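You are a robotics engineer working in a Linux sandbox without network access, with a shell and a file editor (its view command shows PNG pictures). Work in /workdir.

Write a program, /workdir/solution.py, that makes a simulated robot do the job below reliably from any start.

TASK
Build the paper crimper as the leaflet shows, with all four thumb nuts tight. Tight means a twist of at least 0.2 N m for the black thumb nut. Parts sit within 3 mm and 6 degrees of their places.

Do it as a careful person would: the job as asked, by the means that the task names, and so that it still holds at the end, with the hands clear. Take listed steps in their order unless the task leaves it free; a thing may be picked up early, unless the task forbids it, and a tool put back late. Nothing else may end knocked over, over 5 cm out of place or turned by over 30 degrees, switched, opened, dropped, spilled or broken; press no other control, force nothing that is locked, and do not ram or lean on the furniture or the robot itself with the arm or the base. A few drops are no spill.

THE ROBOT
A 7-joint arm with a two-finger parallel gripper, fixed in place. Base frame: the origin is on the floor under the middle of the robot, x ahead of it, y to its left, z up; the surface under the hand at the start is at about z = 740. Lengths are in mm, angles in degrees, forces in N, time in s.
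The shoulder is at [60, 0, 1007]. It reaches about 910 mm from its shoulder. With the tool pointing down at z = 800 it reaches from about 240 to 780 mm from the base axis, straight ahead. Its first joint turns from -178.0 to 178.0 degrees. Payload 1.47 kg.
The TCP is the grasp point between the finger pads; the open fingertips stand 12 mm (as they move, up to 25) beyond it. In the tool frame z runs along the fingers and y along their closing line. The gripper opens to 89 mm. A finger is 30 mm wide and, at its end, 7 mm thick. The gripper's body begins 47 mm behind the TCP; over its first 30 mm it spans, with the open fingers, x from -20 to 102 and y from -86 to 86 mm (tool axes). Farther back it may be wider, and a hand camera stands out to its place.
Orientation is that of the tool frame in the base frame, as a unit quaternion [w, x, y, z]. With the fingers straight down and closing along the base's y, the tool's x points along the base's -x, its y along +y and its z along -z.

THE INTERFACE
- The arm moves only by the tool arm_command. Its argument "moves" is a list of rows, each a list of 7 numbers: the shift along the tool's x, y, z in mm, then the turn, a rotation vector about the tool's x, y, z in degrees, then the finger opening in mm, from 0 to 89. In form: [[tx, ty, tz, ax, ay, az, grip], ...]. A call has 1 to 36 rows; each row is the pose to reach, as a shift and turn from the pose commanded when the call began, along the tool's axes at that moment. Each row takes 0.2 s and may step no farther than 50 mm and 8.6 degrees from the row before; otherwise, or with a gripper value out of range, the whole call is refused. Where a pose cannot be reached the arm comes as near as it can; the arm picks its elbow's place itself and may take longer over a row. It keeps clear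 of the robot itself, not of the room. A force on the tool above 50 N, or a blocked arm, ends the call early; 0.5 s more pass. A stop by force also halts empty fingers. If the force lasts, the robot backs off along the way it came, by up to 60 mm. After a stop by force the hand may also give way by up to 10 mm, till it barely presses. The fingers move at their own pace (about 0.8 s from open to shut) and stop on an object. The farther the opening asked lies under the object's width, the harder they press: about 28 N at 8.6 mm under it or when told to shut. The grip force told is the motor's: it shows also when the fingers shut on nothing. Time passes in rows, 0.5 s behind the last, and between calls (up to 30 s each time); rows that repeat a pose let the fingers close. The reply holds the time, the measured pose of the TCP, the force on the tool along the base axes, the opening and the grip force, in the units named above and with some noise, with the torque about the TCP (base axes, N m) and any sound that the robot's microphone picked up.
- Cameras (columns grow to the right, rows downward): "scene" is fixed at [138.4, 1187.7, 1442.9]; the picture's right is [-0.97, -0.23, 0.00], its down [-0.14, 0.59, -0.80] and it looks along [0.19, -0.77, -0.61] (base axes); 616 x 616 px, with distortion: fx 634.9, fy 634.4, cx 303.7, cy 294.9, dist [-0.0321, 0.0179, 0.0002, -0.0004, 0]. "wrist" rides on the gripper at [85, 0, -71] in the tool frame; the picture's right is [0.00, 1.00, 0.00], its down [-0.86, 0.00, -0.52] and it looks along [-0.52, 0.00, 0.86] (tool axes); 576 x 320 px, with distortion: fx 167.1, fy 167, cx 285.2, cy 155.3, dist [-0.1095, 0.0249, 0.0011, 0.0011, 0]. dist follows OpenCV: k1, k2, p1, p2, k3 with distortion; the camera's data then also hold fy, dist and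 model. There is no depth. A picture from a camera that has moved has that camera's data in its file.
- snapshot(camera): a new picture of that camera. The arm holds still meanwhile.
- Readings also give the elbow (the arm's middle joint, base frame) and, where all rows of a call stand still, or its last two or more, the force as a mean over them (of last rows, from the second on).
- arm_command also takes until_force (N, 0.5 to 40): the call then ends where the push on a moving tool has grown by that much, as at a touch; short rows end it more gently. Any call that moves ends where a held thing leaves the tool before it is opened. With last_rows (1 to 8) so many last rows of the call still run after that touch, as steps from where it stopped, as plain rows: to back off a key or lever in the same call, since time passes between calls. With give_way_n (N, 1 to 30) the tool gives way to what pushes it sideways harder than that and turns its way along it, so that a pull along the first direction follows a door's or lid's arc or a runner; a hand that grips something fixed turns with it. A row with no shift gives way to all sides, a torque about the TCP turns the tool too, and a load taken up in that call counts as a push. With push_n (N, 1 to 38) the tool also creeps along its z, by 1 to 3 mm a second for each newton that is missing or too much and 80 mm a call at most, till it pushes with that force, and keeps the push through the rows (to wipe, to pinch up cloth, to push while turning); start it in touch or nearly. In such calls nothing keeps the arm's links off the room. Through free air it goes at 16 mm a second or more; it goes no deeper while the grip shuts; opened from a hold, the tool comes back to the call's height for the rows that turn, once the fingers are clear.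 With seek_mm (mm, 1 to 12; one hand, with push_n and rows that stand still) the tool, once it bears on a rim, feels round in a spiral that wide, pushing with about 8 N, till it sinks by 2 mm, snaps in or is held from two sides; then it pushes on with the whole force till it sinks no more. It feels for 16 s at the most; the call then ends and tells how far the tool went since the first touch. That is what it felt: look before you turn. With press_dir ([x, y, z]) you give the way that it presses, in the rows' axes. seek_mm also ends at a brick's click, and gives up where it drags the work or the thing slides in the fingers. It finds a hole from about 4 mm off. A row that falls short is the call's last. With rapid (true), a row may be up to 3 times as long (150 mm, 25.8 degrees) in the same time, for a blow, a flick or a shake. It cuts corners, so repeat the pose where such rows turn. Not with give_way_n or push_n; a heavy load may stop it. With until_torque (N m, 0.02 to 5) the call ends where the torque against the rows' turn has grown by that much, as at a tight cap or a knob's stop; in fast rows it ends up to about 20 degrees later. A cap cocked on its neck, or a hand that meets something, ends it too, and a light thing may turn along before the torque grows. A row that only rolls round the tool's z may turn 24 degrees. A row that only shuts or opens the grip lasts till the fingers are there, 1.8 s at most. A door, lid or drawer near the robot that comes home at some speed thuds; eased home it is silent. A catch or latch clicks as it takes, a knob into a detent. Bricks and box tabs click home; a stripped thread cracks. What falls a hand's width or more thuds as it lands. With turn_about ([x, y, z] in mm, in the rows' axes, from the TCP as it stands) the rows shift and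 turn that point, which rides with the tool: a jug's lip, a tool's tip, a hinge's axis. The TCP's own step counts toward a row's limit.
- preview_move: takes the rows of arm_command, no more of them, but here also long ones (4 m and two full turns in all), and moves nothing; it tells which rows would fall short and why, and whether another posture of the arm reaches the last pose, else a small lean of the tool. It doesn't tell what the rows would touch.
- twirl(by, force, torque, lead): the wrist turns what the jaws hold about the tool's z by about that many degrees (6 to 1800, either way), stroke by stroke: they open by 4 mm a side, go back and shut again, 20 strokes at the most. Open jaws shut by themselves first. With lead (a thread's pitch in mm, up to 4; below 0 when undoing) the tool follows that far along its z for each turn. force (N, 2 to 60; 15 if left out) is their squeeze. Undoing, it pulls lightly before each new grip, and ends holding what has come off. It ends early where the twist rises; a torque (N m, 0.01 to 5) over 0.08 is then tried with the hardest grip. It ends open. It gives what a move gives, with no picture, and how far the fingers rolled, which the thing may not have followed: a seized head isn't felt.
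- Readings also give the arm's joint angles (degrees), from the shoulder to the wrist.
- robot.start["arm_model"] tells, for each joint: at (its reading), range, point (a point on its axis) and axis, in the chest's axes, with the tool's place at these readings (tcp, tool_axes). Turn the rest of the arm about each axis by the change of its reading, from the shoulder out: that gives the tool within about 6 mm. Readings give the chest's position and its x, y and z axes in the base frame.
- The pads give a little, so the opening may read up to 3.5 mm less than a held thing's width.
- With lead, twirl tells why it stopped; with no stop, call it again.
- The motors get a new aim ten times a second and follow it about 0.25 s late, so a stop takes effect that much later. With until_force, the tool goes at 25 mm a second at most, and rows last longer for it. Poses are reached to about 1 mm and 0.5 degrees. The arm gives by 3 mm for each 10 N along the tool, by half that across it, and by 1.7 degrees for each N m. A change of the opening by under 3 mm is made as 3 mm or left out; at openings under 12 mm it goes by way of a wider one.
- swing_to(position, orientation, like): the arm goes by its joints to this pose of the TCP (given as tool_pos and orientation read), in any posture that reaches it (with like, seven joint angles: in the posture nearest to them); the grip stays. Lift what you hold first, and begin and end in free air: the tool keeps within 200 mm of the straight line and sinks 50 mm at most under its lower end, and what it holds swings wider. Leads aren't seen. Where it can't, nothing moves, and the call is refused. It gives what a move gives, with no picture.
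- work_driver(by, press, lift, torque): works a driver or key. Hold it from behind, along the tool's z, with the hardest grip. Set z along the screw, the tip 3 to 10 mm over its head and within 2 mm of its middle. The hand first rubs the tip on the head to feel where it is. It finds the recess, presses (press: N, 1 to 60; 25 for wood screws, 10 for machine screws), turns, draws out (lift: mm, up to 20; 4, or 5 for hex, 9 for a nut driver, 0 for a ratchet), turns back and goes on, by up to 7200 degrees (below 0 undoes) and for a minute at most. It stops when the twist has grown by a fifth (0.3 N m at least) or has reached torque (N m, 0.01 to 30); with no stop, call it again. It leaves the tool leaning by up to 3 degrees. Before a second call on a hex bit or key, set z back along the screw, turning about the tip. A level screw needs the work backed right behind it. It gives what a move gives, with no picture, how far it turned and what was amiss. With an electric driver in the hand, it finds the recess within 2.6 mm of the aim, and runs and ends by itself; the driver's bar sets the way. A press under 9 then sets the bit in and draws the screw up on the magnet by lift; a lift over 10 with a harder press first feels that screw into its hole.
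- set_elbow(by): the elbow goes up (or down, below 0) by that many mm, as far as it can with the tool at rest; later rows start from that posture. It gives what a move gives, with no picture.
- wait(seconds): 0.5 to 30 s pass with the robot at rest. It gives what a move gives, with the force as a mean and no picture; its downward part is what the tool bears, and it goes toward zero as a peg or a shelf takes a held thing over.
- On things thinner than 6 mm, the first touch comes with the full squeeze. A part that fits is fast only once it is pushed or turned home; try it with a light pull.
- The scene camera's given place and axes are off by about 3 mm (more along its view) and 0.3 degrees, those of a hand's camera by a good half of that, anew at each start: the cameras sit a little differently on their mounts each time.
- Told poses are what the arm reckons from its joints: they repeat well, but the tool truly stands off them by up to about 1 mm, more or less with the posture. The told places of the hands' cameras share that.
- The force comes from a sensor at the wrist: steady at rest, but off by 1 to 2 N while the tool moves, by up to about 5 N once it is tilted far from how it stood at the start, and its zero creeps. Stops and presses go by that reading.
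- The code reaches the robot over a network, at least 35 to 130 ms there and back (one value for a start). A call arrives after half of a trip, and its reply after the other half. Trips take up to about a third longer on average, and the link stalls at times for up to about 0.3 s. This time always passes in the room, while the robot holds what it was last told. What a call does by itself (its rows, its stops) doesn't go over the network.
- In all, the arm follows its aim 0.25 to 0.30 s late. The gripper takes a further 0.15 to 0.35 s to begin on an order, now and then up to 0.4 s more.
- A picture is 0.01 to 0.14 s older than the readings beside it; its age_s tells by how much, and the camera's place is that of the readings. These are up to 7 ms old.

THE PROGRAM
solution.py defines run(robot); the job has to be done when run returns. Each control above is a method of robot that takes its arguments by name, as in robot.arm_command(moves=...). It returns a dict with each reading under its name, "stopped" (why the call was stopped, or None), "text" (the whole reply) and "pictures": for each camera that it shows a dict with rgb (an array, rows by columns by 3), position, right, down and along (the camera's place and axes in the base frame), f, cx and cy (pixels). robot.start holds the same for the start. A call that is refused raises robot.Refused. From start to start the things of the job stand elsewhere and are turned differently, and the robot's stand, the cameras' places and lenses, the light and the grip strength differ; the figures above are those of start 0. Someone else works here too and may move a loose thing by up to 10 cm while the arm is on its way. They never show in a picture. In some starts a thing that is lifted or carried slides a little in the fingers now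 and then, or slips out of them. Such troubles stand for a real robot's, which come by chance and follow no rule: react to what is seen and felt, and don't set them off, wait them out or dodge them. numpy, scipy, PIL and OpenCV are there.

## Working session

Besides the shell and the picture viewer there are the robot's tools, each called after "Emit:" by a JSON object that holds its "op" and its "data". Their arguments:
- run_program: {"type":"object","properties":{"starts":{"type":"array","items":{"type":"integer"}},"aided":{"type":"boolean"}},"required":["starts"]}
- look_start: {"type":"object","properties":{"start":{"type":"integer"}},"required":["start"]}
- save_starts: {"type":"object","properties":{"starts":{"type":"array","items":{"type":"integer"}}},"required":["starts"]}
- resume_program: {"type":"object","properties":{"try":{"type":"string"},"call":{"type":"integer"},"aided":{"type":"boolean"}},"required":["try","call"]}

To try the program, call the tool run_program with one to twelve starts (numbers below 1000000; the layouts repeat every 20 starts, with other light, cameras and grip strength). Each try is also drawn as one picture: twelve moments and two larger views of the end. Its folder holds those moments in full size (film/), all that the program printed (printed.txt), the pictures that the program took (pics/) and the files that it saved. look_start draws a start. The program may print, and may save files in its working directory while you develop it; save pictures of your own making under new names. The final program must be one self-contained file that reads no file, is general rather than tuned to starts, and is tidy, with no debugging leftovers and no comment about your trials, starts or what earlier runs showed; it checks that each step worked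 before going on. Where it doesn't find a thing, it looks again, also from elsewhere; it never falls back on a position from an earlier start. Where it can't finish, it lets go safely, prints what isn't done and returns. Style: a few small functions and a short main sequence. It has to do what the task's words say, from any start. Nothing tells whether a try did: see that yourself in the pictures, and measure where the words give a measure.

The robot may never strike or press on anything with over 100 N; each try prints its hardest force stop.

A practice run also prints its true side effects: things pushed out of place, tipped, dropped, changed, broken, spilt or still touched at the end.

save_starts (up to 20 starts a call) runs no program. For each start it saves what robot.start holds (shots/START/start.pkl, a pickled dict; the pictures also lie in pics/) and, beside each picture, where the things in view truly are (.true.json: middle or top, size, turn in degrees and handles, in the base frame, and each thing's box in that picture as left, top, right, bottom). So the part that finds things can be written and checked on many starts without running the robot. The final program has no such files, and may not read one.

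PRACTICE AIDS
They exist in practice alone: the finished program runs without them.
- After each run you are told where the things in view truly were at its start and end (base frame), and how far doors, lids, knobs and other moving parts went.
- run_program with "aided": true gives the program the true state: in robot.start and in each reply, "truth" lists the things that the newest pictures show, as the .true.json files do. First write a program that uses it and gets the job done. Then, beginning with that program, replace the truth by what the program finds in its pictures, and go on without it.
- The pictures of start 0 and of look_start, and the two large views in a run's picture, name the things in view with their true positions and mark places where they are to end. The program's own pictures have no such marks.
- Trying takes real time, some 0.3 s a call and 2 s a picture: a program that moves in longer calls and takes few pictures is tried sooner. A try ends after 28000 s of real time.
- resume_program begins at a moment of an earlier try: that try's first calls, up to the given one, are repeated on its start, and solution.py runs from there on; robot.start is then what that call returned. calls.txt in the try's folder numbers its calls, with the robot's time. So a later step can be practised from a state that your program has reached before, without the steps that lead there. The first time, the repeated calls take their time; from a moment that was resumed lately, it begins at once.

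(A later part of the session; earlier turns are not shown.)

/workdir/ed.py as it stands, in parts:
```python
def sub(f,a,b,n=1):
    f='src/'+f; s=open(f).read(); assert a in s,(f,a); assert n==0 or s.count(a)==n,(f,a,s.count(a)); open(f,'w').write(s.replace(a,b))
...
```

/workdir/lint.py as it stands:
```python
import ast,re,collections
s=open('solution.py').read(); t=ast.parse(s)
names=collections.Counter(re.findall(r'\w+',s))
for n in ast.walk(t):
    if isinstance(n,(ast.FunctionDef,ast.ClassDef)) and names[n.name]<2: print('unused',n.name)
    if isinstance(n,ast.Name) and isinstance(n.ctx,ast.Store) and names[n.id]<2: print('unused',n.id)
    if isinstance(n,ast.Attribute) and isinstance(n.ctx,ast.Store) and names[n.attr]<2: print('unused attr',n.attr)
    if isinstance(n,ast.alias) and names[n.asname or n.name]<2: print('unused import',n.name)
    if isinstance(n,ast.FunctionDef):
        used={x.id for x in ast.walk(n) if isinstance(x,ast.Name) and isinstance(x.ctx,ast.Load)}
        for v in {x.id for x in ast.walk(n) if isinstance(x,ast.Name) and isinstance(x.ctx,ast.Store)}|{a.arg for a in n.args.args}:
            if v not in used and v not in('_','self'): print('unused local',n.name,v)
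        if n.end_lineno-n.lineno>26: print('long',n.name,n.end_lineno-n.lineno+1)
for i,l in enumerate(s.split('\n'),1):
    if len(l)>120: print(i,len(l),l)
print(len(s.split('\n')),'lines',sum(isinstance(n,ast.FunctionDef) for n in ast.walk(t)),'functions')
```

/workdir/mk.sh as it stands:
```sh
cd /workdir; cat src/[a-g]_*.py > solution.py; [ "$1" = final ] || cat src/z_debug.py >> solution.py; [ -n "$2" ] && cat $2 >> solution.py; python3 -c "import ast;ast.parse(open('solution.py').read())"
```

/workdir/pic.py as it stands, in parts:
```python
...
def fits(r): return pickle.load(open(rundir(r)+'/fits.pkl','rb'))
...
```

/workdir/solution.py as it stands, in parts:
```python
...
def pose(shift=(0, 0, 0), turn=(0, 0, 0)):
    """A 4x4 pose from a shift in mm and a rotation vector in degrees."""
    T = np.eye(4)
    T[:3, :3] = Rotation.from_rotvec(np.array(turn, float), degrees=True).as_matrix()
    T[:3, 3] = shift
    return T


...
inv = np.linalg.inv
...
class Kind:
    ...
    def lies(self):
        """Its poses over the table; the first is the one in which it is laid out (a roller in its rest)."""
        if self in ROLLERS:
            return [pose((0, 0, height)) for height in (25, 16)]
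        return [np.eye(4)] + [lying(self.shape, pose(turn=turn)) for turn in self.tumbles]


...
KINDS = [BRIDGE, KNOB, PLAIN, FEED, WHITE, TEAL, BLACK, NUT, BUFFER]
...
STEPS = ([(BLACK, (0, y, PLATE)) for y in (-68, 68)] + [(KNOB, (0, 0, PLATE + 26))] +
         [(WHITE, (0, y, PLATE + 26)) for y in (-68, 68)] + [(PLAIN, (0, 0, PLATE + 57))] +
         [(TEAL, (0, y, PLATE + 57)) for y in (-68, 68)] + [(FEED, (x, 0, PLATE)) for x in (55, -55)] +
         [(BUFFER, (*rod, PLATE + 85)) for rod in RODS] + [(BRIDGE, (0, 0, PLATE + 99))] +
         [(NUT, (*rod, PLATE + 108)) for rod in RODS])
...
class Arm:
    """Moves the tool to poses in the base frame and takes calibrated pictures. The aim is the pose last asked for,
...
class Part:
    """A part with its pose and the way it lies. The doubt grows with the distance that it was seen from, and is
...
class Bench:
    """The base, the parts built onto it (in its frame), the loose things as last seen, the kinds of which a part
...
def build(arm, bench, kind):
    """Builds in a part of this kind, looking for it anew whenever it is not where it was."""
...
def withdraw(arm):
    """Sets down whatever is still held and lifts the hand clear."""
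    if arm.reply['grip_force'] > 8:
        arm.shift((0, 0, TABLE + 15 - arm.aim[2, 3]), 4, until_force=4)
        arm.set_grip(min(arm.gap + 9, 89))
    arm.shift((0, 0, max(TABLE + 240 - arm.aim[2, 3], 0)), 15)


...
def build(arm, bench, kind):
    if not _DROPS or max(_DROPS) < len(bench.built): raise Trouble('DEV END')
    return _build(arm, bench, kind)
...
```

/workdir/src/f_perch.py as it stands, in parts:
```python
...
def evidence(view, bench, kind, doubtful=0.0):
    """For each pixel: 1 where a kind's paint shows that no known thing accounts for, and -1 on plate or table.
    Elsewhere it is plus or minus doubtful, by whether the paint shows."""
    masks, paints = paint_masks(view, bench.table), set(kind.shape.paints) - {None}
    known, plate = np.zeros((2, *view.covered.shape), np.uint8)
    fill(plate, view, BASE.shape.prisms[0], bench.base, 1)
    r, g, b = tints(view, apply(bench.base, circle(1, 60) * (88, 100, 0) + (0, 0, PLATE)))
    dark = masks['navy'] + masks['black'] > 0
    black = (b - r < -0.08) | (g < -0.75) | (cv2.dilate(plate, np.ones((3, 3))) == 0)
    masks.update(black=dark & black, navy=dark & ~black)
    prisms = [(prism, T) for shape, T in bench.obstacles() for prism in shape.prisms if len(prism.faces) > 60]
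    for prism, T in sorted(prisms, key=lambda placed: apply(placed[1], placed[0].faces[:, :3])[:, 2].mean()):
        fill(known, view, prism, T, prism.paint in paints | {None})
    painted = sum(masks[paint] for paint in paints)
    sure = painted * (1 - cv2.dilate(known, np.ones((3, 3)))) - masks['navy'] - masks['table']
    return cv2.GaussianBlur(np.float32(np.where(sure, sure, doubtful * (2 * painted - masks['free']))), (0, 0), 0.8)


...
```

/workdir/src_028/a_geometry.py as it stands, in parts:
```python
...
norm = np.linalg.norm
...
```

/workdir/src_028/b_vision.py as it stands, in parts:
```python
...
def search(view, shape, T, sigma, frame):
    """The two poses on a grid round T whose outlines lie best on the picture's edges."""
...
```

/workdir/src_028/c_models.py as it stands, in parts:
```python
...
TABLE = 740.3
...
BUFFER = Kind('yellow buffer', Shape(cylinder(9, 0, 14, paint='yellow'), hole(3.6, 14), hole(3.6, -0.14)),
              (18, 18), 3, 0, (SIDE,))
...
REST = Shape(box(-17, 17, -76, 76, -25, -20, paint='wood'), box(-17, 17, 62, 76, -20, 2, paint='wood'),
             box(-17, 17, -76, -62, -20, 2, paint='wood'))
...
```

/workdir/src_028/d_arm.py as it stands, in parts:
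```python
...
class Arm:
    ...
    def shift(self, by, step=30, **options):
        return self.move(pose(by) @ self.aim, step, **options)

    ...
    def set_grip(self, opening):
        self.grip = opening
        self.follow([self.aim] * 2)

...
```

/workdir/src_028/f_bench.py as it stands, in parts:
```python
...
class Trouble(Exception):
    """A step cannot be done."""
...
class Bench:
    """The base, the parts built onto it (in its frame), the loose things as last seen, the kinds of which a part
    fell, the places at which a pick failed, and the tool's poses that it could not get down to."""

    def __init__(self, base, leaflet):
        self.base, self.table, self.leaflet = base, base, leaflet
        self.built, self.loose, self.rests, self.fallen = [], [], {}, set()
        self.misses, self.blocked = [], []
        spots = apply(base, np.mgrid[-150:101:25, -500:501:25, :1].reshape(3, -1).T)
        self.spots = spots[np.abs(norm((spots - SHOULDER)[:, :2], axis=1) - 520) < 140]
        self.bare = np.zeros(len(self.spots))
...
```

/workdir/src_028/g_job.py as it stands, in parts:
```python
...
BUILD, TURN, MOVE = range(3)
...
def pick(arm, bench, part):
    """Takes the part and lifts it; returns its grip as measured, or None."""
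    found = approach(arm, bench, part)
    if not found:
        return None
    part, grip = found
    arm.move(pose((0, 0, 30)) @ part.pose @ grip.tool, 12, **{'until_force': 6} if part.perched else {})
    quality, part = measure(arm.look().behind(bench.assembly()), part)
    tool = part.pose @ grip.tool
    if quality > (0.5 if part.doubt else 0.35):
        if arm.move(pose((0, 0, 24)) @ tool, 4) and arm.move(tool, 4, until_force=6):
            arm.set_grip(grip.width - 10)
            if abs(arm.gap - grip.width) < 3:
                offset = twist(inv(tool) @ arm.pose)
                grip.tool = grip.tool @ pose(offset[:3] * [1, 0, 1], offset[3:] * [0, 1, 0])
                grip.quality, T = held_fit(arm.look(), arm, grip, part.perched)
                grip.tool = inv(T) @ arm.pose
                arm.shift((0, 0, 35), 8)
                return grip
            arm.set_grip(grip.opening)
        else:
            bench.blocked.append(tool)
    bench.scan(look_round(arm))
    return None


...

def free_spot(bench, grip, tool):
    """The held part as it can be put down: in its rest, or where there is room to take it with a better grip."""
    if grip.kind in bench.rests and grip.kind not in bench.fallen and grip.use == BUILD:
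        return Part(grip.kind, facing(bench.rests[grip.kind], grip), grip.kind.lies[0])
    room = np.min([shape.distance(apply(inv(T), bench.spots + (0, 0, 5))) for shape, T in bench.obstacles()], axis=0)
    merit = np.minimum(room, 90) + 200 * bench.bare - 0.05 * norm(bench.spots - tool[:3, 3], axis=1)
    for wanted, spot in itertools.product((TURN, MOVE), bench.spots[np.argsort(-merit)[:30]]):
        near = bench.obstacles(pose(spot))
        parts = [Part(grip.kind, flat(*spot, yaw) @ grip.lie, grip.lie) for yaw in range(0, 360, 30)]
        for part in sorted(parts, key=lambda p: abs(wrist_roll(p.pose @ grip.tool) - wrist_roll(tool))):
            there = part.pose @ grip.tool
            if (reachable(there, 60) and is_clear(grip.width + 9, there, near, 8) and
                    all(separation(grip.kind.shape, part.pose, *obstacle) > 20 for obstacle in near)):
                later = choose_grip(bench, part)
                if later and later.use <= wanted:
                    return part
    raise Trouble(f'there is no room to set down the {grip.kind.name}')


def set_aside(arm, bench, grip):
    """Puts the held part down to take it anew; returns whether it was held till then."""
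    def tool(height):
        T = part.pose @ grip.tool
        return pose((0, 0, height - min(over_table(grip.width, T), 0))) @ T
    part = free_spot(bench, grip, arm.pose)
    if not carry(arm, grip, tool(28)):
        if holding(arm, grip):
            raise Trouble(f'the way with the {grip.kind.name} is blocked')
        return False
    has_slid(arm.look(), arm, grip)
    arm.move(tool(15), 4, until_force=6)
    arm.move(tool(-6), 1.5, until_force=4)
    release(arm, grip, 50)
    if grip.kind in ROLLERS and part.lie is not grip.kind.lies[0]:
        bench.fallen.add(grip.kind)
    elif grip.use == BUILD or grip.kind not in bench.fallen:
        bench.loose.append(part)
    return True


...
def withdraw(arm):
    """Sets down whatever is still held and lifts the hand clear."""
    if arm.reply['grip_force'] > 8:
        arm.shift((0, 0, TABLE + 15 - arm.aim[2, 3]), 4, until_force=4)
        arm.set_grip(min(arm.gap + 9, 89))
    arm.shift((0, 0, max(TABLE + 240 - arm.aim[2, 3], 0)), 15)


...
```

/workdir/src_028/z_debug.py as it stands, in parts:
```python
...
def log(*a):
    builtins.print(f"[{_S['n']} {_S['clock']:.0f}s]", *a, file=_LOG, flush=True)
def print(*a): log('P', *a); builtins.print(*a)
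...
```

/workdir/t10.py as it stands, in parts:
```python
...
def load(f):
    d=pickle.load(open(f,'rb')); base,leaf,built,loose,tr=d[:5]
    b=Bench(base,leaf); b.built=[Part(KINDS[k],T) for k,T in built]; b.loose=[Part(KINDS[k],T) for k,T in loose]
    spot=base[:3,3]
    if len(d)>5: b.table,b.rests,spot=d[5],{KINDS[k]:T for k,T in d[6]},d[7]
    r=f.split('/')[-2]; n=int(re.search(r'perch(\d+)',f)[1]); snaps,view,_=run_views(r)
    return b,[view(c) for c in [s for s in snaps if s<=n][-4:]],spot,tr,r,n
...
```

```bash
cd /workdir && python3 - <<'E'
from ed import *
sub('f_perch.py',"prism.paint in paints | {None})","prism.paint in paints | {None} or kind is BUFFER and prism in REST.prisms)")
sub('f_perch.py','''    Elsewhere it is plus or minus doubtful, by whether the paint shows."""''','''    Elsewhere it is plus or minus doubtful, by whether the paint shows. The rests' corners look as yellow as buffers."""''')
sub('g_job.py',"if abs(arm.gap - grip.width) < 3:","if abs(arm.gap - grip.width) < (3 if grip.use == BUILD else 5):")
sub('g_job.py','''            arm.set_grip(grip.opening)
        else:
            bench.blocked.append(tool)
''','''            arm.set_grip(grip.opening)
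        bench.blocked.append(tool)
''')
sub('g_job.py','''def free_spot(''','''def let_go(arm):
    """Lowers what is held till it touches, and opens the fingers."""
    arm.shift((0, 0, TABLE + 15 - arm.aim[2, 3]), 4, until_force=4)
    arm.set_grip(min(arm.gap + 9, 89))


def free_spot(''')
sub('g_job.py','''            raise Trouble(f'the way with the {grip.kind.name} is blocked')
''','''            let_go(arm)
            bench.blocked.append(arm.pose)
''')
sub('g_job.py','''        arm.shift((0, 0, TABLE + 15 - arm.aim[2, 3]), 4, until_force=4)
        arm.set_grip(min(arm.gap + 9, 89))
    arm.shift((0, 0, max''','''        let_go(arm)
    arm.shift((0, 0, max''')
sub('g_job.py','"""Puts the held part down to take it anew; returns whether it was held till then."""','"""Puts the held part down to take it anew; returns whether it got to the spot that was chosen for it."""')
sub('f_bench.py',"and the tool's poses that it could not get down to.","and the tool's poses from which a grip came to nothing.")
E
bash mk.sh final; python3 lint.py
cat > t19.py <<'E'
from t10 import *
if __name__=='__main__':
    fs=[];cnt={}
    for f in sorted(glob.glob('/workdir/runs/02[4-8]_start*/perch*.pkl'),key=lambda f:(f.split('/')[3],int(re.search(r'perch(\d+)',f)[1]))):
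        d=pickle.load(open(f,'rb'))
        if len(d)<8 or not 10<=len(d[2])<14 or norm(d[7]-d[0][:3,3])>5: continue
        k=(f.split('/')[3],len(d[2])); cnt[k]=cnt.get(k,0)+1
        if cnt[k]==1: fs.append(f)
    cv2.setNumThreads(1)
    with mp.Pool(2) as P:
        for f,s in zip(fs,P.imap(one,fs)):
            n=re.search(r'perch(\d+)',f)[1]; old=[l for l in open(os.path.dirname(f)+'/log.txt') if l.startswith(f'[{n} ') and 'P FIND' in l]
            print(f.split('/')[3][:3],s,'| OLD',old[0].split('base')[1].split('true')[0].strip(),flush=True)
E
OMP_NUM_THREADS=1 timeout 570 python3 t19.py | cut -c1-200
```

```text
long grips 28
unused run
1469 lines 146 functions
024 60@801 s13 yellow 9s [514.0, 255.0, 766.0] SIDE^ tilt51 q=0.69 cov=0.65 grip=(1, 55) true [([513.0, 257.0, 761.0], 0)] | OLD [512, 257, 762]^t4
024 64@818 s12 yellow 11s [618.0, 44.0, 747.0] UP tilt0 q=0.98 cov=0.78 grip=(0, 0) true [([617.0, 45.0, 747.0], 0)] | OLD [618, 44, 747]t0
024 70@906 s10 yellow 1s  true [] | OLD None
024 70@983 s11 yellow 1s  true [] | OLD None
024 70@1058 s12 yellow 1s  true [] | OLD None
024 70@1149 s13 yellow 1s  true [] | OLD None
025 67@762 s13 yellow 1s  true [] | OLD None
025 72@650 s12 yellow 1s  true [] | OLD None
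025 75@554 s10 yellow 1s  true [] | OLD None
025 75@780 s13 yellow 1s  true [] | OLD None
025 77@929 s12 yellow 1s  true [] | OLD None
025 77@1034 s13 yellow 1s  true [] | OLD None
026 87@379 s12 yellow 10s [323.0, 566.0, 748.0] SIDE^ tilt105 q=0.70 cov=0.39 grip=(2, np.float64(45.0)) true [] | OLD [323, 569, 748]^t3
028 60@470 s10 yellow 12s [402.0, 304.0, 768.0] SIDE^ tilt129 q=0.95 cov=0.34 grip=None true [([401.0, 306.0, 761.0], 0)] | OLD [403, 305, 764]^t32
028 61@639 s12 yellow 6s [420.0, 19.0, 749.0] SIDE tilt90 q=0.97 cov=0.78 grip=(1, 55) true [] | OLD [420, 19, 749]SIDEt90
028 61@723 s13 yellow 1s  true [] | OLD None
028 63@731 s12 yellow 19s [441.0, 251.0, 761.0] UP^ tilt28 q=0.89 cov=0.18 grip=None true [([439.0, 248.0, 761.0], 180)] | OLD [440, 252, 761]^t23
028 64@745 s11 yellow 11s [636.0, -41.0, 747.0] UP tilt0 q=0.97 cov=0.41 grip=(0, 0) true [] | OLD [636, -41, 747]t0
028 65@573 s11 yellow 1s  true [] | OLD None
028 65@673 s12 yellow 12s [526.0, 191.0, 803.0] UP^ tilt2 q=0.92 cov=0.92 grip=(2, np.float64(3.0)) true [([526.0, 191.0, 802.0], 0)] | OLD None
028 68@888 s10 yellow 8s [561.0, 294.0, 765.0] SIDE^ tilt104 q=0.84 cov=0.43 grip=None true [([560.0, 293.0, 762.0], 90)] | OLD [561, 294, 765]SIDE^t104
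028 69@717 s12 yellow 26s [499.0, 229.0, 847.0] UP^ tilt4 q=0.75 cov=0.57 grip=(0, 0) true [([499.0, 229.0, 846.0], 0)] | OLD [499, 227, 849]SIDE^t84
028 70@659 s10 yellow 1s  true [] | OLD None
028 70@807 s12 yellow 9s [499.0, 178.0, 747.0] UP tilt0 q=0.99 cov=0.49 grip=(2, np.float64(3.0)) true [([482.0, 175.0, 753.0], 91)] | OLD [499, 178, 747]t0
```

```bash
cd /workdir && cat > mkres2.py <<'E'
"""mkres2.py RUN_startN:perchCall ... : dev layer that restores the bench for several resumes (chosen by the tool's place)"""
from hz import *
L=lambda T:f'np.array({np.round(T,6).tolist()})'
out='\n_CASES = []\n'
for a in sys.argv[1:]:
    r,n=a.split(':'); d=pickle.load(open(f'runs/{r}/perch{n}.pkl','rb')); f=fits(r)[0]; mount=inv(f['tool'])@f['camera']
    last=[l for l in open(f'runs/{r}/log.txt') if '   . ' in l and int(l[1:].split()[0])<=int(n)][-1]
    pos=re.search(r'\d (\[.*?\]) F',last)[1]
    out+=f'''_CASES.append(({pos}, {L(mount)}, {L(d[5])}, {L(d[1])}, {L(d[0])}, [{",".join(f"({k},{L(T)})" for k,T in d[2])}], [{",".join(f"({k},{L(T)})" for k,T in d[3])}], [{",".join(f"({k},{L(T)})" for k,T in d[6])}]))\n'''
out+='''
def _run(robot):
    arm = Arm(robot); arm.grip = arm.gap
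    _, arm.mount, table, leaf, base, built, loose, rests = min(_CASES, key=lambda c: norm(c[0] - arm.pose[:3, 3]))
    bench = Bench(table, leaf); bench.base = base
    bench.built = [Part(KINDS[k], T) for k, T in built]
    bench.loose = [Part(KINDS[k], T, KINDS[k].lies[0]) for k, T in loose if KINDS[k] is not STEPS[len(built)][0]]
    bench.rests = {KINDS[k]: T for k, T in rests}
    kind = STEPS[len(bench.built)][0]; bench.fallen.add(kind)
    try: build(arm, bench, kind); print('built')
    except Trouble as t: print(t)
    withdraw(arm)
'''
open('src/x_resume.py','w').write(out)
E
python3 mkres2.py 028_start61:736 028_start62:607 028_start79:865 028_start65:673 && bash mk.sh dbg src/x_resume.py && grep -o "^_CASES.append((\[[^]]*\]" solution.py; for a in 61:735 62:606 79:864 65:672; do grep -E "^ *(${a#*:}|$((${a#*:}-1))) " runs/028_start${a%:*}/calls.txt; done
```

```text
_CASES.append(([497.0, 34.3, 945.2]
_CASES.append(([625.9, 92.1, 830.6]
_CASES.append(([571.0, -203.8, 945.3]
_CASES.append(([576.1, 190.9, 945.1]
734 1396.4 s arm_command
735 1397.2 s arm_command
605 1254.3 s arm_command
606 1255.1 s arm_command
863 1577.4 s swing_to
864 1578.2 s arm_command
671 1294.1 s swing_to
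672 1295.0 s arm_command
```

Emit:
{"op": "resume_program", "data": {"try": "028_start62", "call": 607, "aided": true}}

```text
start 62: the program ran to its end; ended at 1424 s after 72 calls; force stops 0; side effects: none; picture: runs/029_start62/film.png
truly, at the start (base frame, mm): black side block middle [164.0, 486.0, 753.0], turned 9.0 degrees; black side block middle [838.0, 102.0, 753.0], turned 8.0 degrees; white side block middle [117.0, 684.0, 755.0], turned -45.0 degrees; white side block middle [819.0, 316.0, 755.0], turned -87.0 degrees; teal side block middle [303.0, 284.0, 754.0], turned -160.0 degrees; teal side block middle [586.0, 90.0, 754.0], turned 15.0 degrees; knob roller middle [704.0, 193.0, 765.0], turned -45.0 degrees; plain roller middle [344.0, 556.0, 765.0], turned -45.0 degrees; crimper bridge middle [415.0, 194.0, 744.0], turned -45.0 degrees; yellow buffer middle [341.0, 486.0, 747.0], turned 2.0 degrees; yellow buffer middle [196.0, 327.0, 747.0], turned -145.0 degrees; yellow buffer middle [328.0, 169.0, 747.0], turned -7.0 degrees; yellow buffer middle [529.0, 2.0, 747.0], turned -42.0 degrees; feed block middle [298.0, 410.0, 762.0], turned -124.0 degrees; feed block middle [736.0, -70.0, 762.0], turned 102.0 degrees; black thumb nut middle [197.0, 384.0, 747.0], turned 50.0 degrees
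truly, at the end (base frame, mm): black side block middle [529.0, 291.0, 767.0], turned -45.0 degrees; black side block middle [433.0, 388.0, 767.0], turned -45.0 degrees; white side block middle [433.0, 388.0, 795.0], turned -45.0 degrees; white side block middle [529.0, 291.0, 795.0], turned -45.0 degrees; teal side block middle [529.0, 291.0, 825.0], turned 135.0 degrees; teal side block middle [433.0, 387.0, 825.0], turned 135.0 degrees; knob roller middle [490.0, 331.0, 780.0], turned -45.0 degrees; plain roller middle [481.0, 340.0, 811.0], turned 135.0 degrees; crimper bridge middle [415.0, 194.0, 744.0], turned -45.0 degrees; yellow buffer middle [341.0, 486.0, 747.0], turned 2.0 degrees; yellow buffer middle [196.0, 327.0, 747.0], turned -145.0 degrees; yellow buffer middle [328.0, 169.0, 747.0], turned -7.0 degrees; yellow buffer middle [529.0, 2.0, 747.0], turned -42.0 degrees; feed block middle [520.0, 378.0, 776.0], turned -45.0 degrees; feed block middle [736.0, -70.0, 762.0], turned 102.0 degrees; black thumb nut middle [197.0, 384.0, 747.0], turned 50.0 degrees
built
```

Emit:
{"op": "resume_program", "data": {"try": "028_start79", "call": 865, "aided": true}}

```text
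start 79: the program ran to its end; ended at 1826 s after 100 calls; force stops 0; side effects: crimp feed1 was dropped, not set down; crimp foot0 was dropped, not set down; crimp middle0 was dropped, not set down; crimp top0 was dropped, not set down; crimp idler was dropped, not set down; picture: runs/030_start79/film.png
truly, at the start (base frame, mm): black side block middle [539.0, -24.0, 753.0], turned -18.0 degrees; black side block middle [560.0, -379.0, 753.0], turned -159.0 degrees; white side block middle [389.0, -7.0, 755.0], turned -31.0 degrees; white side block middle [709.0, -482.0, 755.0], turned 152.0 degrees; teal side block middle [549.0, 148.0, 754.0], turned -3.0 degrees; teal side block middle [464.0, -423.0, 754.0], turned 21.0 degrees; knob roller middle [634.0, -461.0, 765.0], turned -90.0 degrees; plain roller middle [636.0, 50.0, 765.0], turned -90.0 degrees; crimper bridge middle [413.0, -200.0, 744.0], turned -90.0 degrees; yellow buffer middle [389.0, -86.0, 747.0], turned 145.0 degrees; yellow buffer middle [464.0, 20.0, 747.0], turned 150.0 degrees; yellow buffer middle [491.0, -19.0, 747.0], turned 81.0 degrees; yellow buffer middle [413.0, -524.0, 747.0], turned -52.0 degrees; feed block middle [501.0, 267.0, 762.0], turned -106.0 degrees; feed block middle [500.0, -632.0, 762.0], turned 60.0 degrees; black thumb nut middle [442.0, 79.0, 747.0], turned 101.0 degrees
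truly, at the end (base frame, mm): black side block middle [580.0, -269.0, 767.0], turned -90.0 degrees; black side block middle [580.0, -132.0, 767.0], turned -90.0 degrees; white side block middle [579.0, -269.0, 795.0], turned -90.0 degrees; white side block middle [579.0, -132.0, 795.0], turned -90.0 degrees; teal side block middle [580.0, -133.0, 825.0], turned 90.0 degrees; teal side block middle [580.0, -268.0, 825.0], turned 90.0 degrees; knob roller middle [580.0, -214.0, 780.0], turned -90.0 degrees; plain roller middle [580.0, -200.0, 811.0], turned 90.0 degrees; crimper bridge middle [413.0, -200.0, 744.0], turned -90.0 degrees; yellow buffer middle [389.0, -86.0, 747.0], turned 145.0 degrees; yellow buffer middle [449.0, 32.0, 747.0], turned 144.0 degrees; yellow buffer middle [464.0, 40.0, 748.0], turned -55.0 degrees; yellow buffer middle [413.0, -524.0, 747.0], turned -52.0 degrees; feed block middle [634.0, -200.0, 776.0], turned -90.0 degrees; feed block middle [525.0, -200.0, 776.0], turned -90.0 degrees; black thumb nut middle [442.0, 79.0, 747.0], turned 101.0 degrees
built
```

Emit:
{"op": "resume_program", "data": {"try": "028_start61", "call": 736, "aided": true}}

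```text
start 61: the program ran to its end; ended at 1649 s after 114 calls; force stops 0; side effects: crimp middle1 was dropped, not set down; crimp top1 was dropped, not set down; crimp foot1 was dropped, not set down; crimp feed0 was dropped, not set down; picture: runs/031_start61/film.png
truly, at the start (base frame, mm): black side block middle [470.0, 150.0, 753.0], turned 142.0 degrees; black side block middle [441.0, -404.0, 753.0], turned 103.0 degrees; white side block middle [372.0, 192.0, 755.0], turned 1.0 degrees; white side block middle [341.0, -202.0, 755.0], turned 122.0 degrees; teal side block middle [472.0, 36.0, 754.0], turned 4.0 degrees; teal side block middle [437.0, -309.0, 754.0], turned -69.0 degrees; knob roller middle [584.0, -411.0, 765.0], turned -90.0 degrees; plain roller middle [586.0, 100.0, 765.0], turned -90.0 degrees; crimper bridge middle [323.0, -334.0, 744.0], turned -91.0 degrees; yellow buffer middle [418.0, 280.0, 747.0], turned 72.0 degrees; yellow buffer middle [676.0, -113.0, 747.0], turned 90.0 degrees; yellow buffer middle [415.0, 67.0, 747.0], turned 61.0 degrees; yellow buffer middle [679.0, -256.0, 747.0], turned 144.0 degrees; feed block middle [355.0, -104.0, 762.0], turned 103.0 degrees; feed block middle [412.0, -598.0, 762.0], turned 151.0 degrees; black thumb nut middle [327.0, 68.0, 747.0], turned 42.0 degrees
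truly, at the end (base frame, mm): black side block middle [530.0, -218.0, 767.0], turned 90.0 degrees; black side block middle [530.0, -82.0, 767.0], turned 90.0 degrees; white side block middle [530.0, -81.0, 795.0], turned -90.0 degrees; white side block middle [530.0, -218.0, 795.0], turned 91.0 degrees; teal side block middle [530.0, -82.0, 825.0], turned -90.0 degrees; teal side block middle [530.0, -218.0, 825.0], turned -90.0 degrees; knob roller middle [530.0, -161.0, 780.0], turned -90.0 degrees; plain roller middle [530.0, -149.0, 811.0], turned 90.0 degrees; crimper bridge middle [323.0, -334.0, 744.0], turned -91.0 degrees; yellow buffer middle [555.0, -82.0, 846.0], turned 28.0 degrees; yellow buffer middle [504.0, -218.0, 846.0], turned 81.0 degrees; yellow buffer middle [504.0, -82.0, 846.0], turned -46.0 degrees; yellow buffer middle [556.0, -218.0, 846.0], turned 160.0 degrees; feed block middle [584.0, -149.0, 776.0], turned -90.0 degrees; feed block middle [476.0, -150.0, 776.0], turned -90.0 degrees; black thumb nut middle [327.0, 68.0, 747.0], turned 42.0 degrees
built
```

Emit:
{"op": "resume_program", "data": {"try": "028_start65", "call": 673, "aided": true}}

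```text
start 65: the program ran to its end; ended at 1460 s after 71 calls; force stops 0; side effects: crimp top0 was dropped, not set down; crimp foot1 was dropped, not set down; crimp middle1 was dropped, not set down; crimp feed0 was dropped, not set down; picture: runs/032_start65/film.png
truly, at the start (base frame, mm): black side block middle [708.0, 125.0, 753.0], turned 176.0 degrees; black side block middle [541.0, -242.0, 753.0], turned -175.0 degrees; white side block middle [498.0, 499.0, 755.0], turned -25.0 degrees; white side block middle [711.0, -147.0, 755.0], turned 146.0 degrees; teal side block middle [521.0, 409.0, 754.0], turned 106.0 degrees; teal side block middle [535.0, 29.0, 754.0], turned 163.0 degrees; knob roller middle [634.0, -61.0, 765.0], turned -90.0 degrees; plain roller middle [636.0, 450.0, 765.0], turned -90.0 degrees; crimper bridge middle [418.0, 130.0, 744.0], turned -81.0 degrees; yellow buffer middle [440.0, 403.0, 747.0], turned -77.0 degrees; yellow buffer middle [415.0, 293.0, 747.0], turned -177.0 degrees; yellow buffer middle [471.0, 17.0, 747.0], turned -73.0 degrees; yellow buffer middle [449.0, -134.0, 747.0], turned 96.0 degrees; feed block middle [422.0, 635.0, 762.0], turned -46.0 degrees; feed block middle [550.0, -90.0, 762.0], turned -152.0 degrees; black thumb nut middle [471.0, 348.0, 747.0], turned -134.0 degrees
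truly, at the end (base frame, mm): black side block middle [581.0, 132.0, 767.0], turned 89.0 degrees; black side block middle [581.0, 268.0, 767.0], turned -89.0 degrees; white side block middle [580.0, 132.0, 795.0], turned -90.0 degrees; white side block middle [581.0, 269.0, 795.0], turned 90.0 degrees; teal side block middle [581.0, 269.0, 825.0], turned 90.0 degrees; teal side block middle [581.0, 132.0, 825.0], turned -90.0 degrees; knob roller middle [581.0, 189.0, 780.0], turned -90.0 degrees; plain roller middle [581.0, 200.0, 811.0], turned -90.0 degrees; crimper bridge middle [418.0, 130.0, 744.0], turned -81.0 degrees; yellow buffer middle [440.0, 403.0, 747.0], turned -77.0 degrees; yellow buffer middle [554.0, 132.0, 846.0], turned 153.0 degrees; yellow buffer middle [606.0, 131.0, 846.0], turned 153.0 degrees; yellow buffer middle [554.0, 269.0, 846.0], turned 152.0 degrees; feed block middle [525.0, 200.0, 776.0], turned -90.0 degrees; feed block middle [635.0, 200.0, 776.0], turned -90.0 degrees; black thumb nut middle [471.0, 348.0, 747.0], turned -134.0 degrees
built
```

```bash
cd /workdir; for r in 029 030 031 032; do python3 sm.py $r | cut -c1-900; done
```

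```text
029_start62 71 calls 1424s real 180 [-0.7 0.1] | 0:feeb rec <18 FIND [646,123] [639,110,767]SIDEt90 true [639,110,766]t90> SIDE TURN55@28 aside lowq@32 rec <52 FIND [310,403] [304,410,762]t0 true [304,410,762]t0> <70 built>

030_start79 100 calls 1826s real 264 [-0.7 -0. ] | 0:feeb rec <18 FIND base [446,-48,775]ENDt90> END MOVE0@28 aside rec <51 FIND [556,-12] [553,1,775]ENDt90 true [553,1,775]t90> END TURN55@62 aside LEFT@64 rec <80 FIND [515,200] [523,207,762]t0 true [524,206,762]t0> <99 built>

031_start61 114 calls 1649s real 273 [-0.3 0.4] | 0:yelb rec <16 FIND [503,44] [501,40,749]SIDEt90 true [501,41,748]t90> SIDE TURN55@30 aside rec <54 FIND [483,156] [479,150,747]t0 true [479,150,747]t0> LEFT@64 rec <80 FIND [481,152] [478,150,747]t0 true [478,150,747]t0> c7 <113 built>

032_start65 71 calls 1460s real 152 [-0.7 0. ] | 0:yelb rec <18 FIND base [524,190,805]SIDE^t60 true [526,191,802]t0> SIDE MOVE31@28 aside rec <52 FIND [517,-120] [511,-124,747]t0 true [510,-124,747]t0> <70 built>
```

```bash
cd /workdir && bash mk.sh final && python3 lint.py && rm -rf src_033 && cp -r src src_033 && cp solution.py keep_033.py && cat src/a_geometry.py src/b_vision.py; awk 'length>120' solution.py; grep -n -i "debug\|trial\|start [0-9]\|open(\|pickle\|truth" solution.py
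```

```text
long grips 28
unused run
1469 lines 146 functions
"""Builds the paper crimper in the leaflet's order and does up its four thumb nuts.

The parts are found by their paint, and measured by fitting their edges in the hand camera's pictures. Each one is
measured again in the fingers, lowered into its seat by feel and then looked at there. A part that was moved or fell
is looked for anew. Lengths are in mm, angles in degrees, and poses are 4x4 matrices in the robot's base frame.
"""
import contextlib
import copy
import functools
import itertools
import operator
from dataclasses import dataclass, replace

import cv2
import numpy as np
from scipy.spatial.transform import Rotation


# ---------------------------------------------------------------- poses and shapes

def pose(shift=(0, 0, 0), turn=(0, 0, 0)):
    """A 4x4 pose from a shift in mm and a rotation vector in degrees."""
    T = np.eye(4)
    T[:3, :3] = Rotation.from_rotvec(np.array(turn, float), degrees=True).as_matrix()
    T[:3, 3] = shift
    return T


def flat(x, y, z, yaw=0.0):
    return pose((x, y, z), (0, 0, yaw))


def twist(T):
    """The shift and the rotation vector of a pose, as six numbers."""
    return np.r_[T[:3, 3], Rotation.from_matrix(T[:3, :3]).as_rotvec(degrees=True)]


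def apply(T, points):
    return np.asarray(points, float) @ T[:3, :3].T + T[:3, 3]


def heading(v):
    return np.degrees(np.arctan2(v[1], v[0]))


def wrap(angle, period=360.0):
    return (angle + period / 2) % period - period / 2


def unit(v):
    return v / np.maximum(np.linalg.norm(v, axis=-1, keepdims=True), 1e-9)


inv = np.linalg.inv
norm = np.linalg.norm
first = operator.itemgetter(0)


class Prism:
    """A convex prism over an anticlockwise outline, with points sampled on it. A row of edges holds a point, its
    tangent, the normals of the two faces there and whether the edge is smooth; a row of faces a point and a normal."""

    def __init__(self, outline, z0, z1, place=np.eye(4), smooth=False, paint=None):
        a = np.array(outline, float)
        b = np.roll(a, -1, 0)
        self.paint = paint
        out = unit(np.c_[(b - a)[:, 1], (a - b)[:, 0], np.zeros(len(a))])
        up = np.array([0, 0, 1.0])
        self.normals = np.vstack([out, up, -up]) @ place[:3, :3].T
        self.offsets = np.r_[(out[:, :2] * a).sum(1), z1, -z0] + self.normals @ place[:3, 3]
        edges, faces = [], []
        for i in range(len(a)):
            lines = [(np.r_[a[i], z1], np.r_[b[i], z1], up, False), (np.r_[a[i], z0], np.r_[b[i], z0], -up, False),
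                     (np.r_[a[i], z0], np.r_[a[i], z1], out[i - 1], smooth)]
            for p, q, other, soft in lines:
                for s in spread(norm(q - p), 1.5) if norm(q - p) > 0.2 else []:
                    edges.append(np.r_[p + s * (q - p), unit(q - p), out[i], other, soft])
            for s, t in itertools.product(spread(norm(b[i] - a[i]), 4), spread(z1 - z0, 4)):
                faces.append(np.r_[a[i] + s * (b[i] - a[i]), z0 + t * (z1 - z0), out[i]])
        low, size = a.min(0), np.ptp(a, axis=0)
        for st in itertools.product(spread(size[0], 4), spread(size[1], 4)):
            p = low + st * size
            if (((p - a) * out[:, :2]).sum(1) < 0).all():
                faces += [np.r_[p, z1, up], np.r_[p, z0, -up]]
        self.edges, self.faces = np.array(edges), np.array(faces)
        for table in (self.edges, self.faces):
            table[:, :3] = apply(place, table[:, :3])
            for k in range(3, table.shape[1] - 2, 3):
                table[:, k:k + 3] = table[:, k:k + 3] @ place[:3, :3].T

    def distance(self, points):
        return (points @ self.normals.T - self.offsets).max(-1)

    def hides(self, points, eye):
        """Whether the prism lies between each of the points and the eye."""
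        outside = points @ self.normals.T - self.offsets + 0.02
        closing = (points - eye) @ self.normals.T
        cross = outside / np.where(np.abs(closing) < 1e-9, 1e-9, closing)
        enter = np.where(closing > -1e-9, cross, 0).max(1)
        leave = np.where(closing > -1e-9, 1, cross).min(1)
        return enter < leave


def spread(length, step):
    """Evenly spread fractions of a length, about one for each step."""
    n = max(1, round(length / step))
    return (np.arange(n) + 0.5) / n


def box(x0, x1, y0, y1, z0, z1, **kw):
    return Prism([(x0, y0), (x1, y0), (x1, y1), (x0, y1)], z0, z1, **kw)


def circle(radius, n):
    angles = np.arange(n) * 2 * np.pi / n
    return radius * np.c_[np.cos(angles), np.sin(angles), np.zeros(n)]


def cylinder(radius, z0, z1, x=0, y=0, **kw):
    return Prism(circle(radius, 24 if radius < 10 else 48)[:, :2] + (x, y), z0, z1, smooth=True, **kw)


def hole(radius, z, x=0, y=0):
    return cylinder(radius, z + 0.06, z + 0.08, x, y)


class Shape:
    """A thing as a union of prisms."""

    def __init__(self, *prisms):
        self.prisms = prisms
        edges, faces, paints = [], [], []
        for prism in prisms:
            others = [p for p in prisms if p is not prism]
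            edges.append(prism.edges[self.distance(prism.edges[:, :3], others) > 0.03])
            faces.append(prism.faces[self.distance(prism.faces[:, :3], others) > 0.1])
            paints += [prism.paint] * len(faces[-1])
        self.edges, self.faces, self.paints = np.vstack(edges), np.vstack(faces), np.array(paints)
        self.radius, self.middle = norm(self.edges[:, :3], axis=1).max(), pose(self.faces[:, :3].mean(0))

    def distance(self, points, prisms=None):
        prisms = self.prisms if prisms is None else prisms
        return np.min([p.distance(points) for p in prisms] + [np.full(len(points), np.inf)], axis=0)

    def hides(self, points, eye):
        return np.any([p.hides(points, eye) for p in self.prisms], axis=0)

    def outline(self, eye):
        """The edge points, with their tangents, that are seen from the eye."""
        e = self.edges
        one, other = [((eye - e[:, :3]) * e[:, k:k + 3]).sum(1) > 0 for k in (6, 9)]
        e = e[np.where(e[:, 12] > 0, one ^ other, one | other)]
        e = e[~self.hides(e[:, :3], eye)]
        return e[:, :3], e[:, 3:6]


# ---------------------------------------------------------------- pictures

class View:
    """A picture freed of its distortion, with its camera's pose and the shapes that are known to block its sight."""

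    def __init__(self, picture, camera, blockers=()):
        self.camera, self.blockers = camera, list(blockers)
        size = np.array(picture['rgb'].shape[1::-1])
        self.focal, self.middle = picture['f'], size / 2 + 40
        lens = np.array([[self.focal, 0, picture['cx']], [0, picture.get('fy', self.focal), picture['cy']], [0, 0, 1]])
        ideal = np.array([[self.focal, 0, self.middle[0]], [0, self.focal, self.middle[1]], [0, 0, 1]])
        dist = np.array(picture.get('dist', np.zeros(5)), float)
        source = cv2.initUndistortRectifyMap(lens, dist, None, ideal, (size + 80).tolist(), cv2.CV_32FC2)[0]
        self.rgb = sample(picture['rgb'].astype(np.float32), source).clip(0)
        self.covered = np.pad(((source > 3) & (source < size - 4)).all(-1)[1:-1, 1:-1], 1).astype(np.float32)

    @property
    def eye(self):
        return self.camera[:3, 3]

    def behind(self, blockers):
        """The same view with more shapes that block its sight."""
        view = copy.copy(self)
        view.blockers = self.blockers + blockers
        return view

    def project(self, points):
        q = (points - self.eye) @ self.camera[:3, :3]
        return np.clip(q[..., :2] / np.maximum(q[..., 2:], 1e-3), -150, 150) * self.focal + self.middle

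    def sees(self, points):
        seen = sample(self.covered, self.project(points)[None])[0] > 0.5
        for shape, T in self.blockers:
            back = inv(T)
            seen[seen] = ~shape.hides(apply(back, points[seen]), apply(back, self.eye))
        return seen


def sample(image, uv):
    if not uv.size:
        return np.zeros(uv.shape[:2] + image.shape[2:])
    return cv2.remap(image, uv.astype(np.float32), None, cv2.INTER_CUBIC, borderMode=cv2.BORDER_REPLICATE)


def clear_edges(view, shape, T):
    """The edge points of a shape that are seen and stand apart, with their places and normals in the picture."""
    points, tangents = shape.outline(apply(inv(T), view.eye))
    uv = view.project(apply(T, points))
    along = unit(view.project(apply(T, points + 0.1 * tangents)) - uv)
    across = along[:, ::-1] * [1, -1]
    sideways, lengthways = (np.abs((uv * v).sum(1)[:, None] - v @ uv.T) for v in (across, along))
    crowded = ((lengthways < 1.2) & (sideways > 0.35) & (sideways < 2.6)).any(1)
    keep = view.sees(apply(T, points)) & ~crowded
    return points[keep], uv[keep], across[keep]


def match_edges(view, shape, T, reach):
    """Model edge points, their normals in the picture, where the picture's edge lies and how sharp it is."""
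    points, uv, across = clear_edges(view, shape, T)
    steps = np.arange(-reach - 1, reach + 1.01, 0.25)
    line, along = uv[:, None] + steps[:, None] * across[:, None], across[:, None, ::-1] * [1, -1]
    profile = np.mean([sample(view.rgb, line + s * along) for s in (-0.8, 0, 0.8)], axis=0)
    slope = norm(profile[:, 6:] - profile[:, :-6], axis=-1)
    mid, steps = slope[:, 1:-1], steps[4:-4]
    peak = (mid >= slope[:, :-2]) & (mid > slope[:, 2:])
    best = (peak * np.sqrt(mid) * np.exp(-0.5 * (steps / reach) ** 2)).argmax(1)
    rows = np.arange(len(best))
    before, top, after = (slope[rows, best + k] for k in range(3))
    offset = steps[best] + 0.25 * np.clip(0.5 * (before - after) / np.minimum(before - 2 * top + after, -1e-6), -1, 1)
    sharpness = peak[rows, best] * np.clip((top - 4) / (8 + 0.12 * profile.mean(-1).min(1)), 0, 1)
    return points, across, uv + offset[:, None] * across, sharpness


def solve(misfit, x, sigma, scale):
    """Robust Gauss-Newton steps on misfit(x), in pixels with weights, under a prior of zero mean."""
    for _ in range(3):
        r, weight = misfit(x)
        J = np.array([(misfit(x + 0.01 * e)[0] - r) / 0.01 for e in np.eye(len(x))]).T
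        w = weight / (1 + (r / scale) ** 2) ** 2 / scale ** 2 / 4
        prior = 1 / np.square(sigma)
        x = x - np.linalg.solve(J.T @ (J * w[:, None]) + np.diag(prior), J.T @ (w * r) + prior * x)
    return x


def edge_misfit(views, matches, T):
    errors = [((view.project(apply(T, p)) - uv) * n).sum(1) for view, (p, n, uv, _) in zip(views, matches)]
    return np.concatenate(errors), np.concatenate([m[3] for m in matches])


def agreement(errors, weights):
    return (weights * (np.abs(errors) < 0.6)).sum() / max(len(errors), 10)


def refine(views, shape, T, sigma, frame, reaches=(3, 2, 1.5)):
    """The share of edges that agree, and the pose near T that fits them best; sigma holds in the frame."""
    x = np.zeros(6)

    def moved(x):
        return frame @ pose(x[:3], x[3:]) @ inv(frame) @ T
    for reach in reaches:
        matches = [match_edges(view, shape, moved(x), reach) for view in views]
        x = solve(lambda x: edge_misfit(views, matches, moved(x)), x, sigma, reach / 3)
    return agreement(*edge_misfit(views, matches, moved(x))), moved(x)


def support(views, shape, T):
    """How many more of the shape's edges agree with the views than would by chance."""
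    errors, weights = edge_misfit(views, [match_edges(view, shape, T, 1.5) for view in views], T)
    return (agreement(errors, weights) - 0.4) * len(errors)


def search(view, shape, T, sigma, frame):
    """The two poses on a grid round T whose outlines lie best on the picture's edges."""
    coarse = max(1, sigma[0] / 7.5)
    smooth = coarse * cv2.GaussianBlur(np.log(view.rgb + 15), (0, 0), 0.8 * coarse)
    slopes = cv2.Sobel(smooth, -1, 1, 0), cv2.Sobel(smooth, -1, 0, 1)
    steps = coarse * np.repeat([1.5, np.degrees(2 / shape.radius)], 3)
    axes = [step * np.arange(-n, n + 1) for step, n in zip(steps, (2.5 * np.array(sigma) / steps).astype(int))]
    shifts, found = np.array(list(itertools.product(*axes[:3]))) @ frame[:3, :3].T, []
    for turn in itertools.product(*axes[3:]):
        U = frame @ pose(turn=turn) @ inv(frame) @ T
        points, _, across = (a[::2] for a in clear_edges(view, shape, U))
        uv = view.project(apply(U, points) + shifts[:, None])
        strength = norm(sample(slopes[0], uv) * across[:, :1] + sample(slopes[1], uv) * across[:, 1:], axis=-1)
        score = np.minimum(strength, 0.8).sum(1) / max(len(points), 10)
        found.append((score.max(), pose(shifts[score.argmax()]) @ U))
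    return [U for _, U in sorted(found, key=first, reverse=True)[:2]]


def locate(view, shape, T, sigma, frame=None):
    """As refine, but also from starts as far off as sigma allows."""
    frame = T if frame is None else frame
    return max((refine([view], shape, U, sigma, frame) for U in [T] + search(view, shape, T, sigma, frame)), key=first)


940:            trials = grounds.copy()
941:            trials[:, :3, 3] += RNG.normal(0, stride, (len(trials), 3))
942:            turns = RNG.normal(0, stride / kind.shape.radius, (len(trials), 3)) * [0.6, 0.6, 1.2]
943:            trials[:, :3, :3] = Rotation.from_rotvec(turns).as_matrix() @ trials[:, :3, :3]
944:            tried = covered(views, maps, kind, trials @ lie) * (trials[:, 2, 2] > 0.6) * (2 + trials[:, 2, 2])
945:            grounds[tried > scores], scores = trials[tried > scores], np.maximum(scores, tried)
```

```bash
cd /workdir && sed -i 's/\btrials\b/moved/g' src/f_perch.py && bash mk.sh final && python3 lint.py && rm -rf src_033 && cp -r src src_033 && cp solution.py keep_033.py && sed -n 932,950p solution.py && tail -22 solution.py
```

```text
long grips 28
unused run
1469 lines 146 functions
    warmth = 1e-3
    for view, weights in zip(views, maps):
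        warm = sample(cv2.GaussianBlur(np.float32(weights > 0.5), (0, 0), 2), view.project(spots).reshape(55, -1, 2))
        warmth += np.sqrt(warm.ravel().clip(0))
    for lie in (pose(turn=twist(lie)[3:]) @ inv(kind.shape.middle) for lie in kind.lies):
        starts = RNG.choice(spots, 300, p=warmth ** 6 / (warmth ** 6).sum())
        grounds, scores = np.array([flat(*start, RNG.uniform(0, 360)) for start in starts]), np.full(300, -np.inf)
        for stride in np.geomspace(8, 0.7, 70):
            moved = grounds.copy()
            moved[:, :3, 3] += RNG.normal(0, stride, (len(moved), 3))
            turns = RNG.normal(0, stride / kind.shape.radius, (len(moved), 3)) * [0.6, 0.6, 1.2]
            moved[:, :3, :3] = Rotation.from_rotvec(turns).as_matrix() @ moved[:, :3, :3]
            tried = covered(views, maps, kind, moved @ lie) * (moved[:, 2, 2] > 0.6) * (2 + moved[:, 2, 2])
            grounds[tried > scores], scores = moved[tried > scores], np.maximum(scores, tried)
            best = np.argsort(-scores)[:max(int(0.955 * len(scores)), 24 // len(kind.lies))]
            grounds, scores = grounds[best], scores[best]
        yield from grounds @ lie


def withdraw(arm):
    """Sets down whatever is still held and lifts the hand clear."""
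    if arm.reply['grip_force'] > 8:
        let_go(arm)
    arm.shift((0, 0, max(TABLE + 240 - arm.aim[2, 3], 0)), 15)


def run(robot):
    arm = Arm(robot)
    to_do = [kind.name for kind, _ in STEPS] + ['last check of the nuts']
    try:
        base, views = calibrate(arm, find_base(arm))
        bench = Bench(base, find_leaflet(base, views))
        scan_table(arm, bench, 0)
        for kind, _ in STEPS:
            build(arm, bench, kind)
            to_do.pop(0)
        check_nuts(arm, bench)
        print('The crimper is built and its nuts are tight.')
    except (Trouble, robot.Refused) as trouble:
        print(f'Stopped: {trouble}. Not done: {", ".join(to_do)}.')
    withdraw(arm)
```

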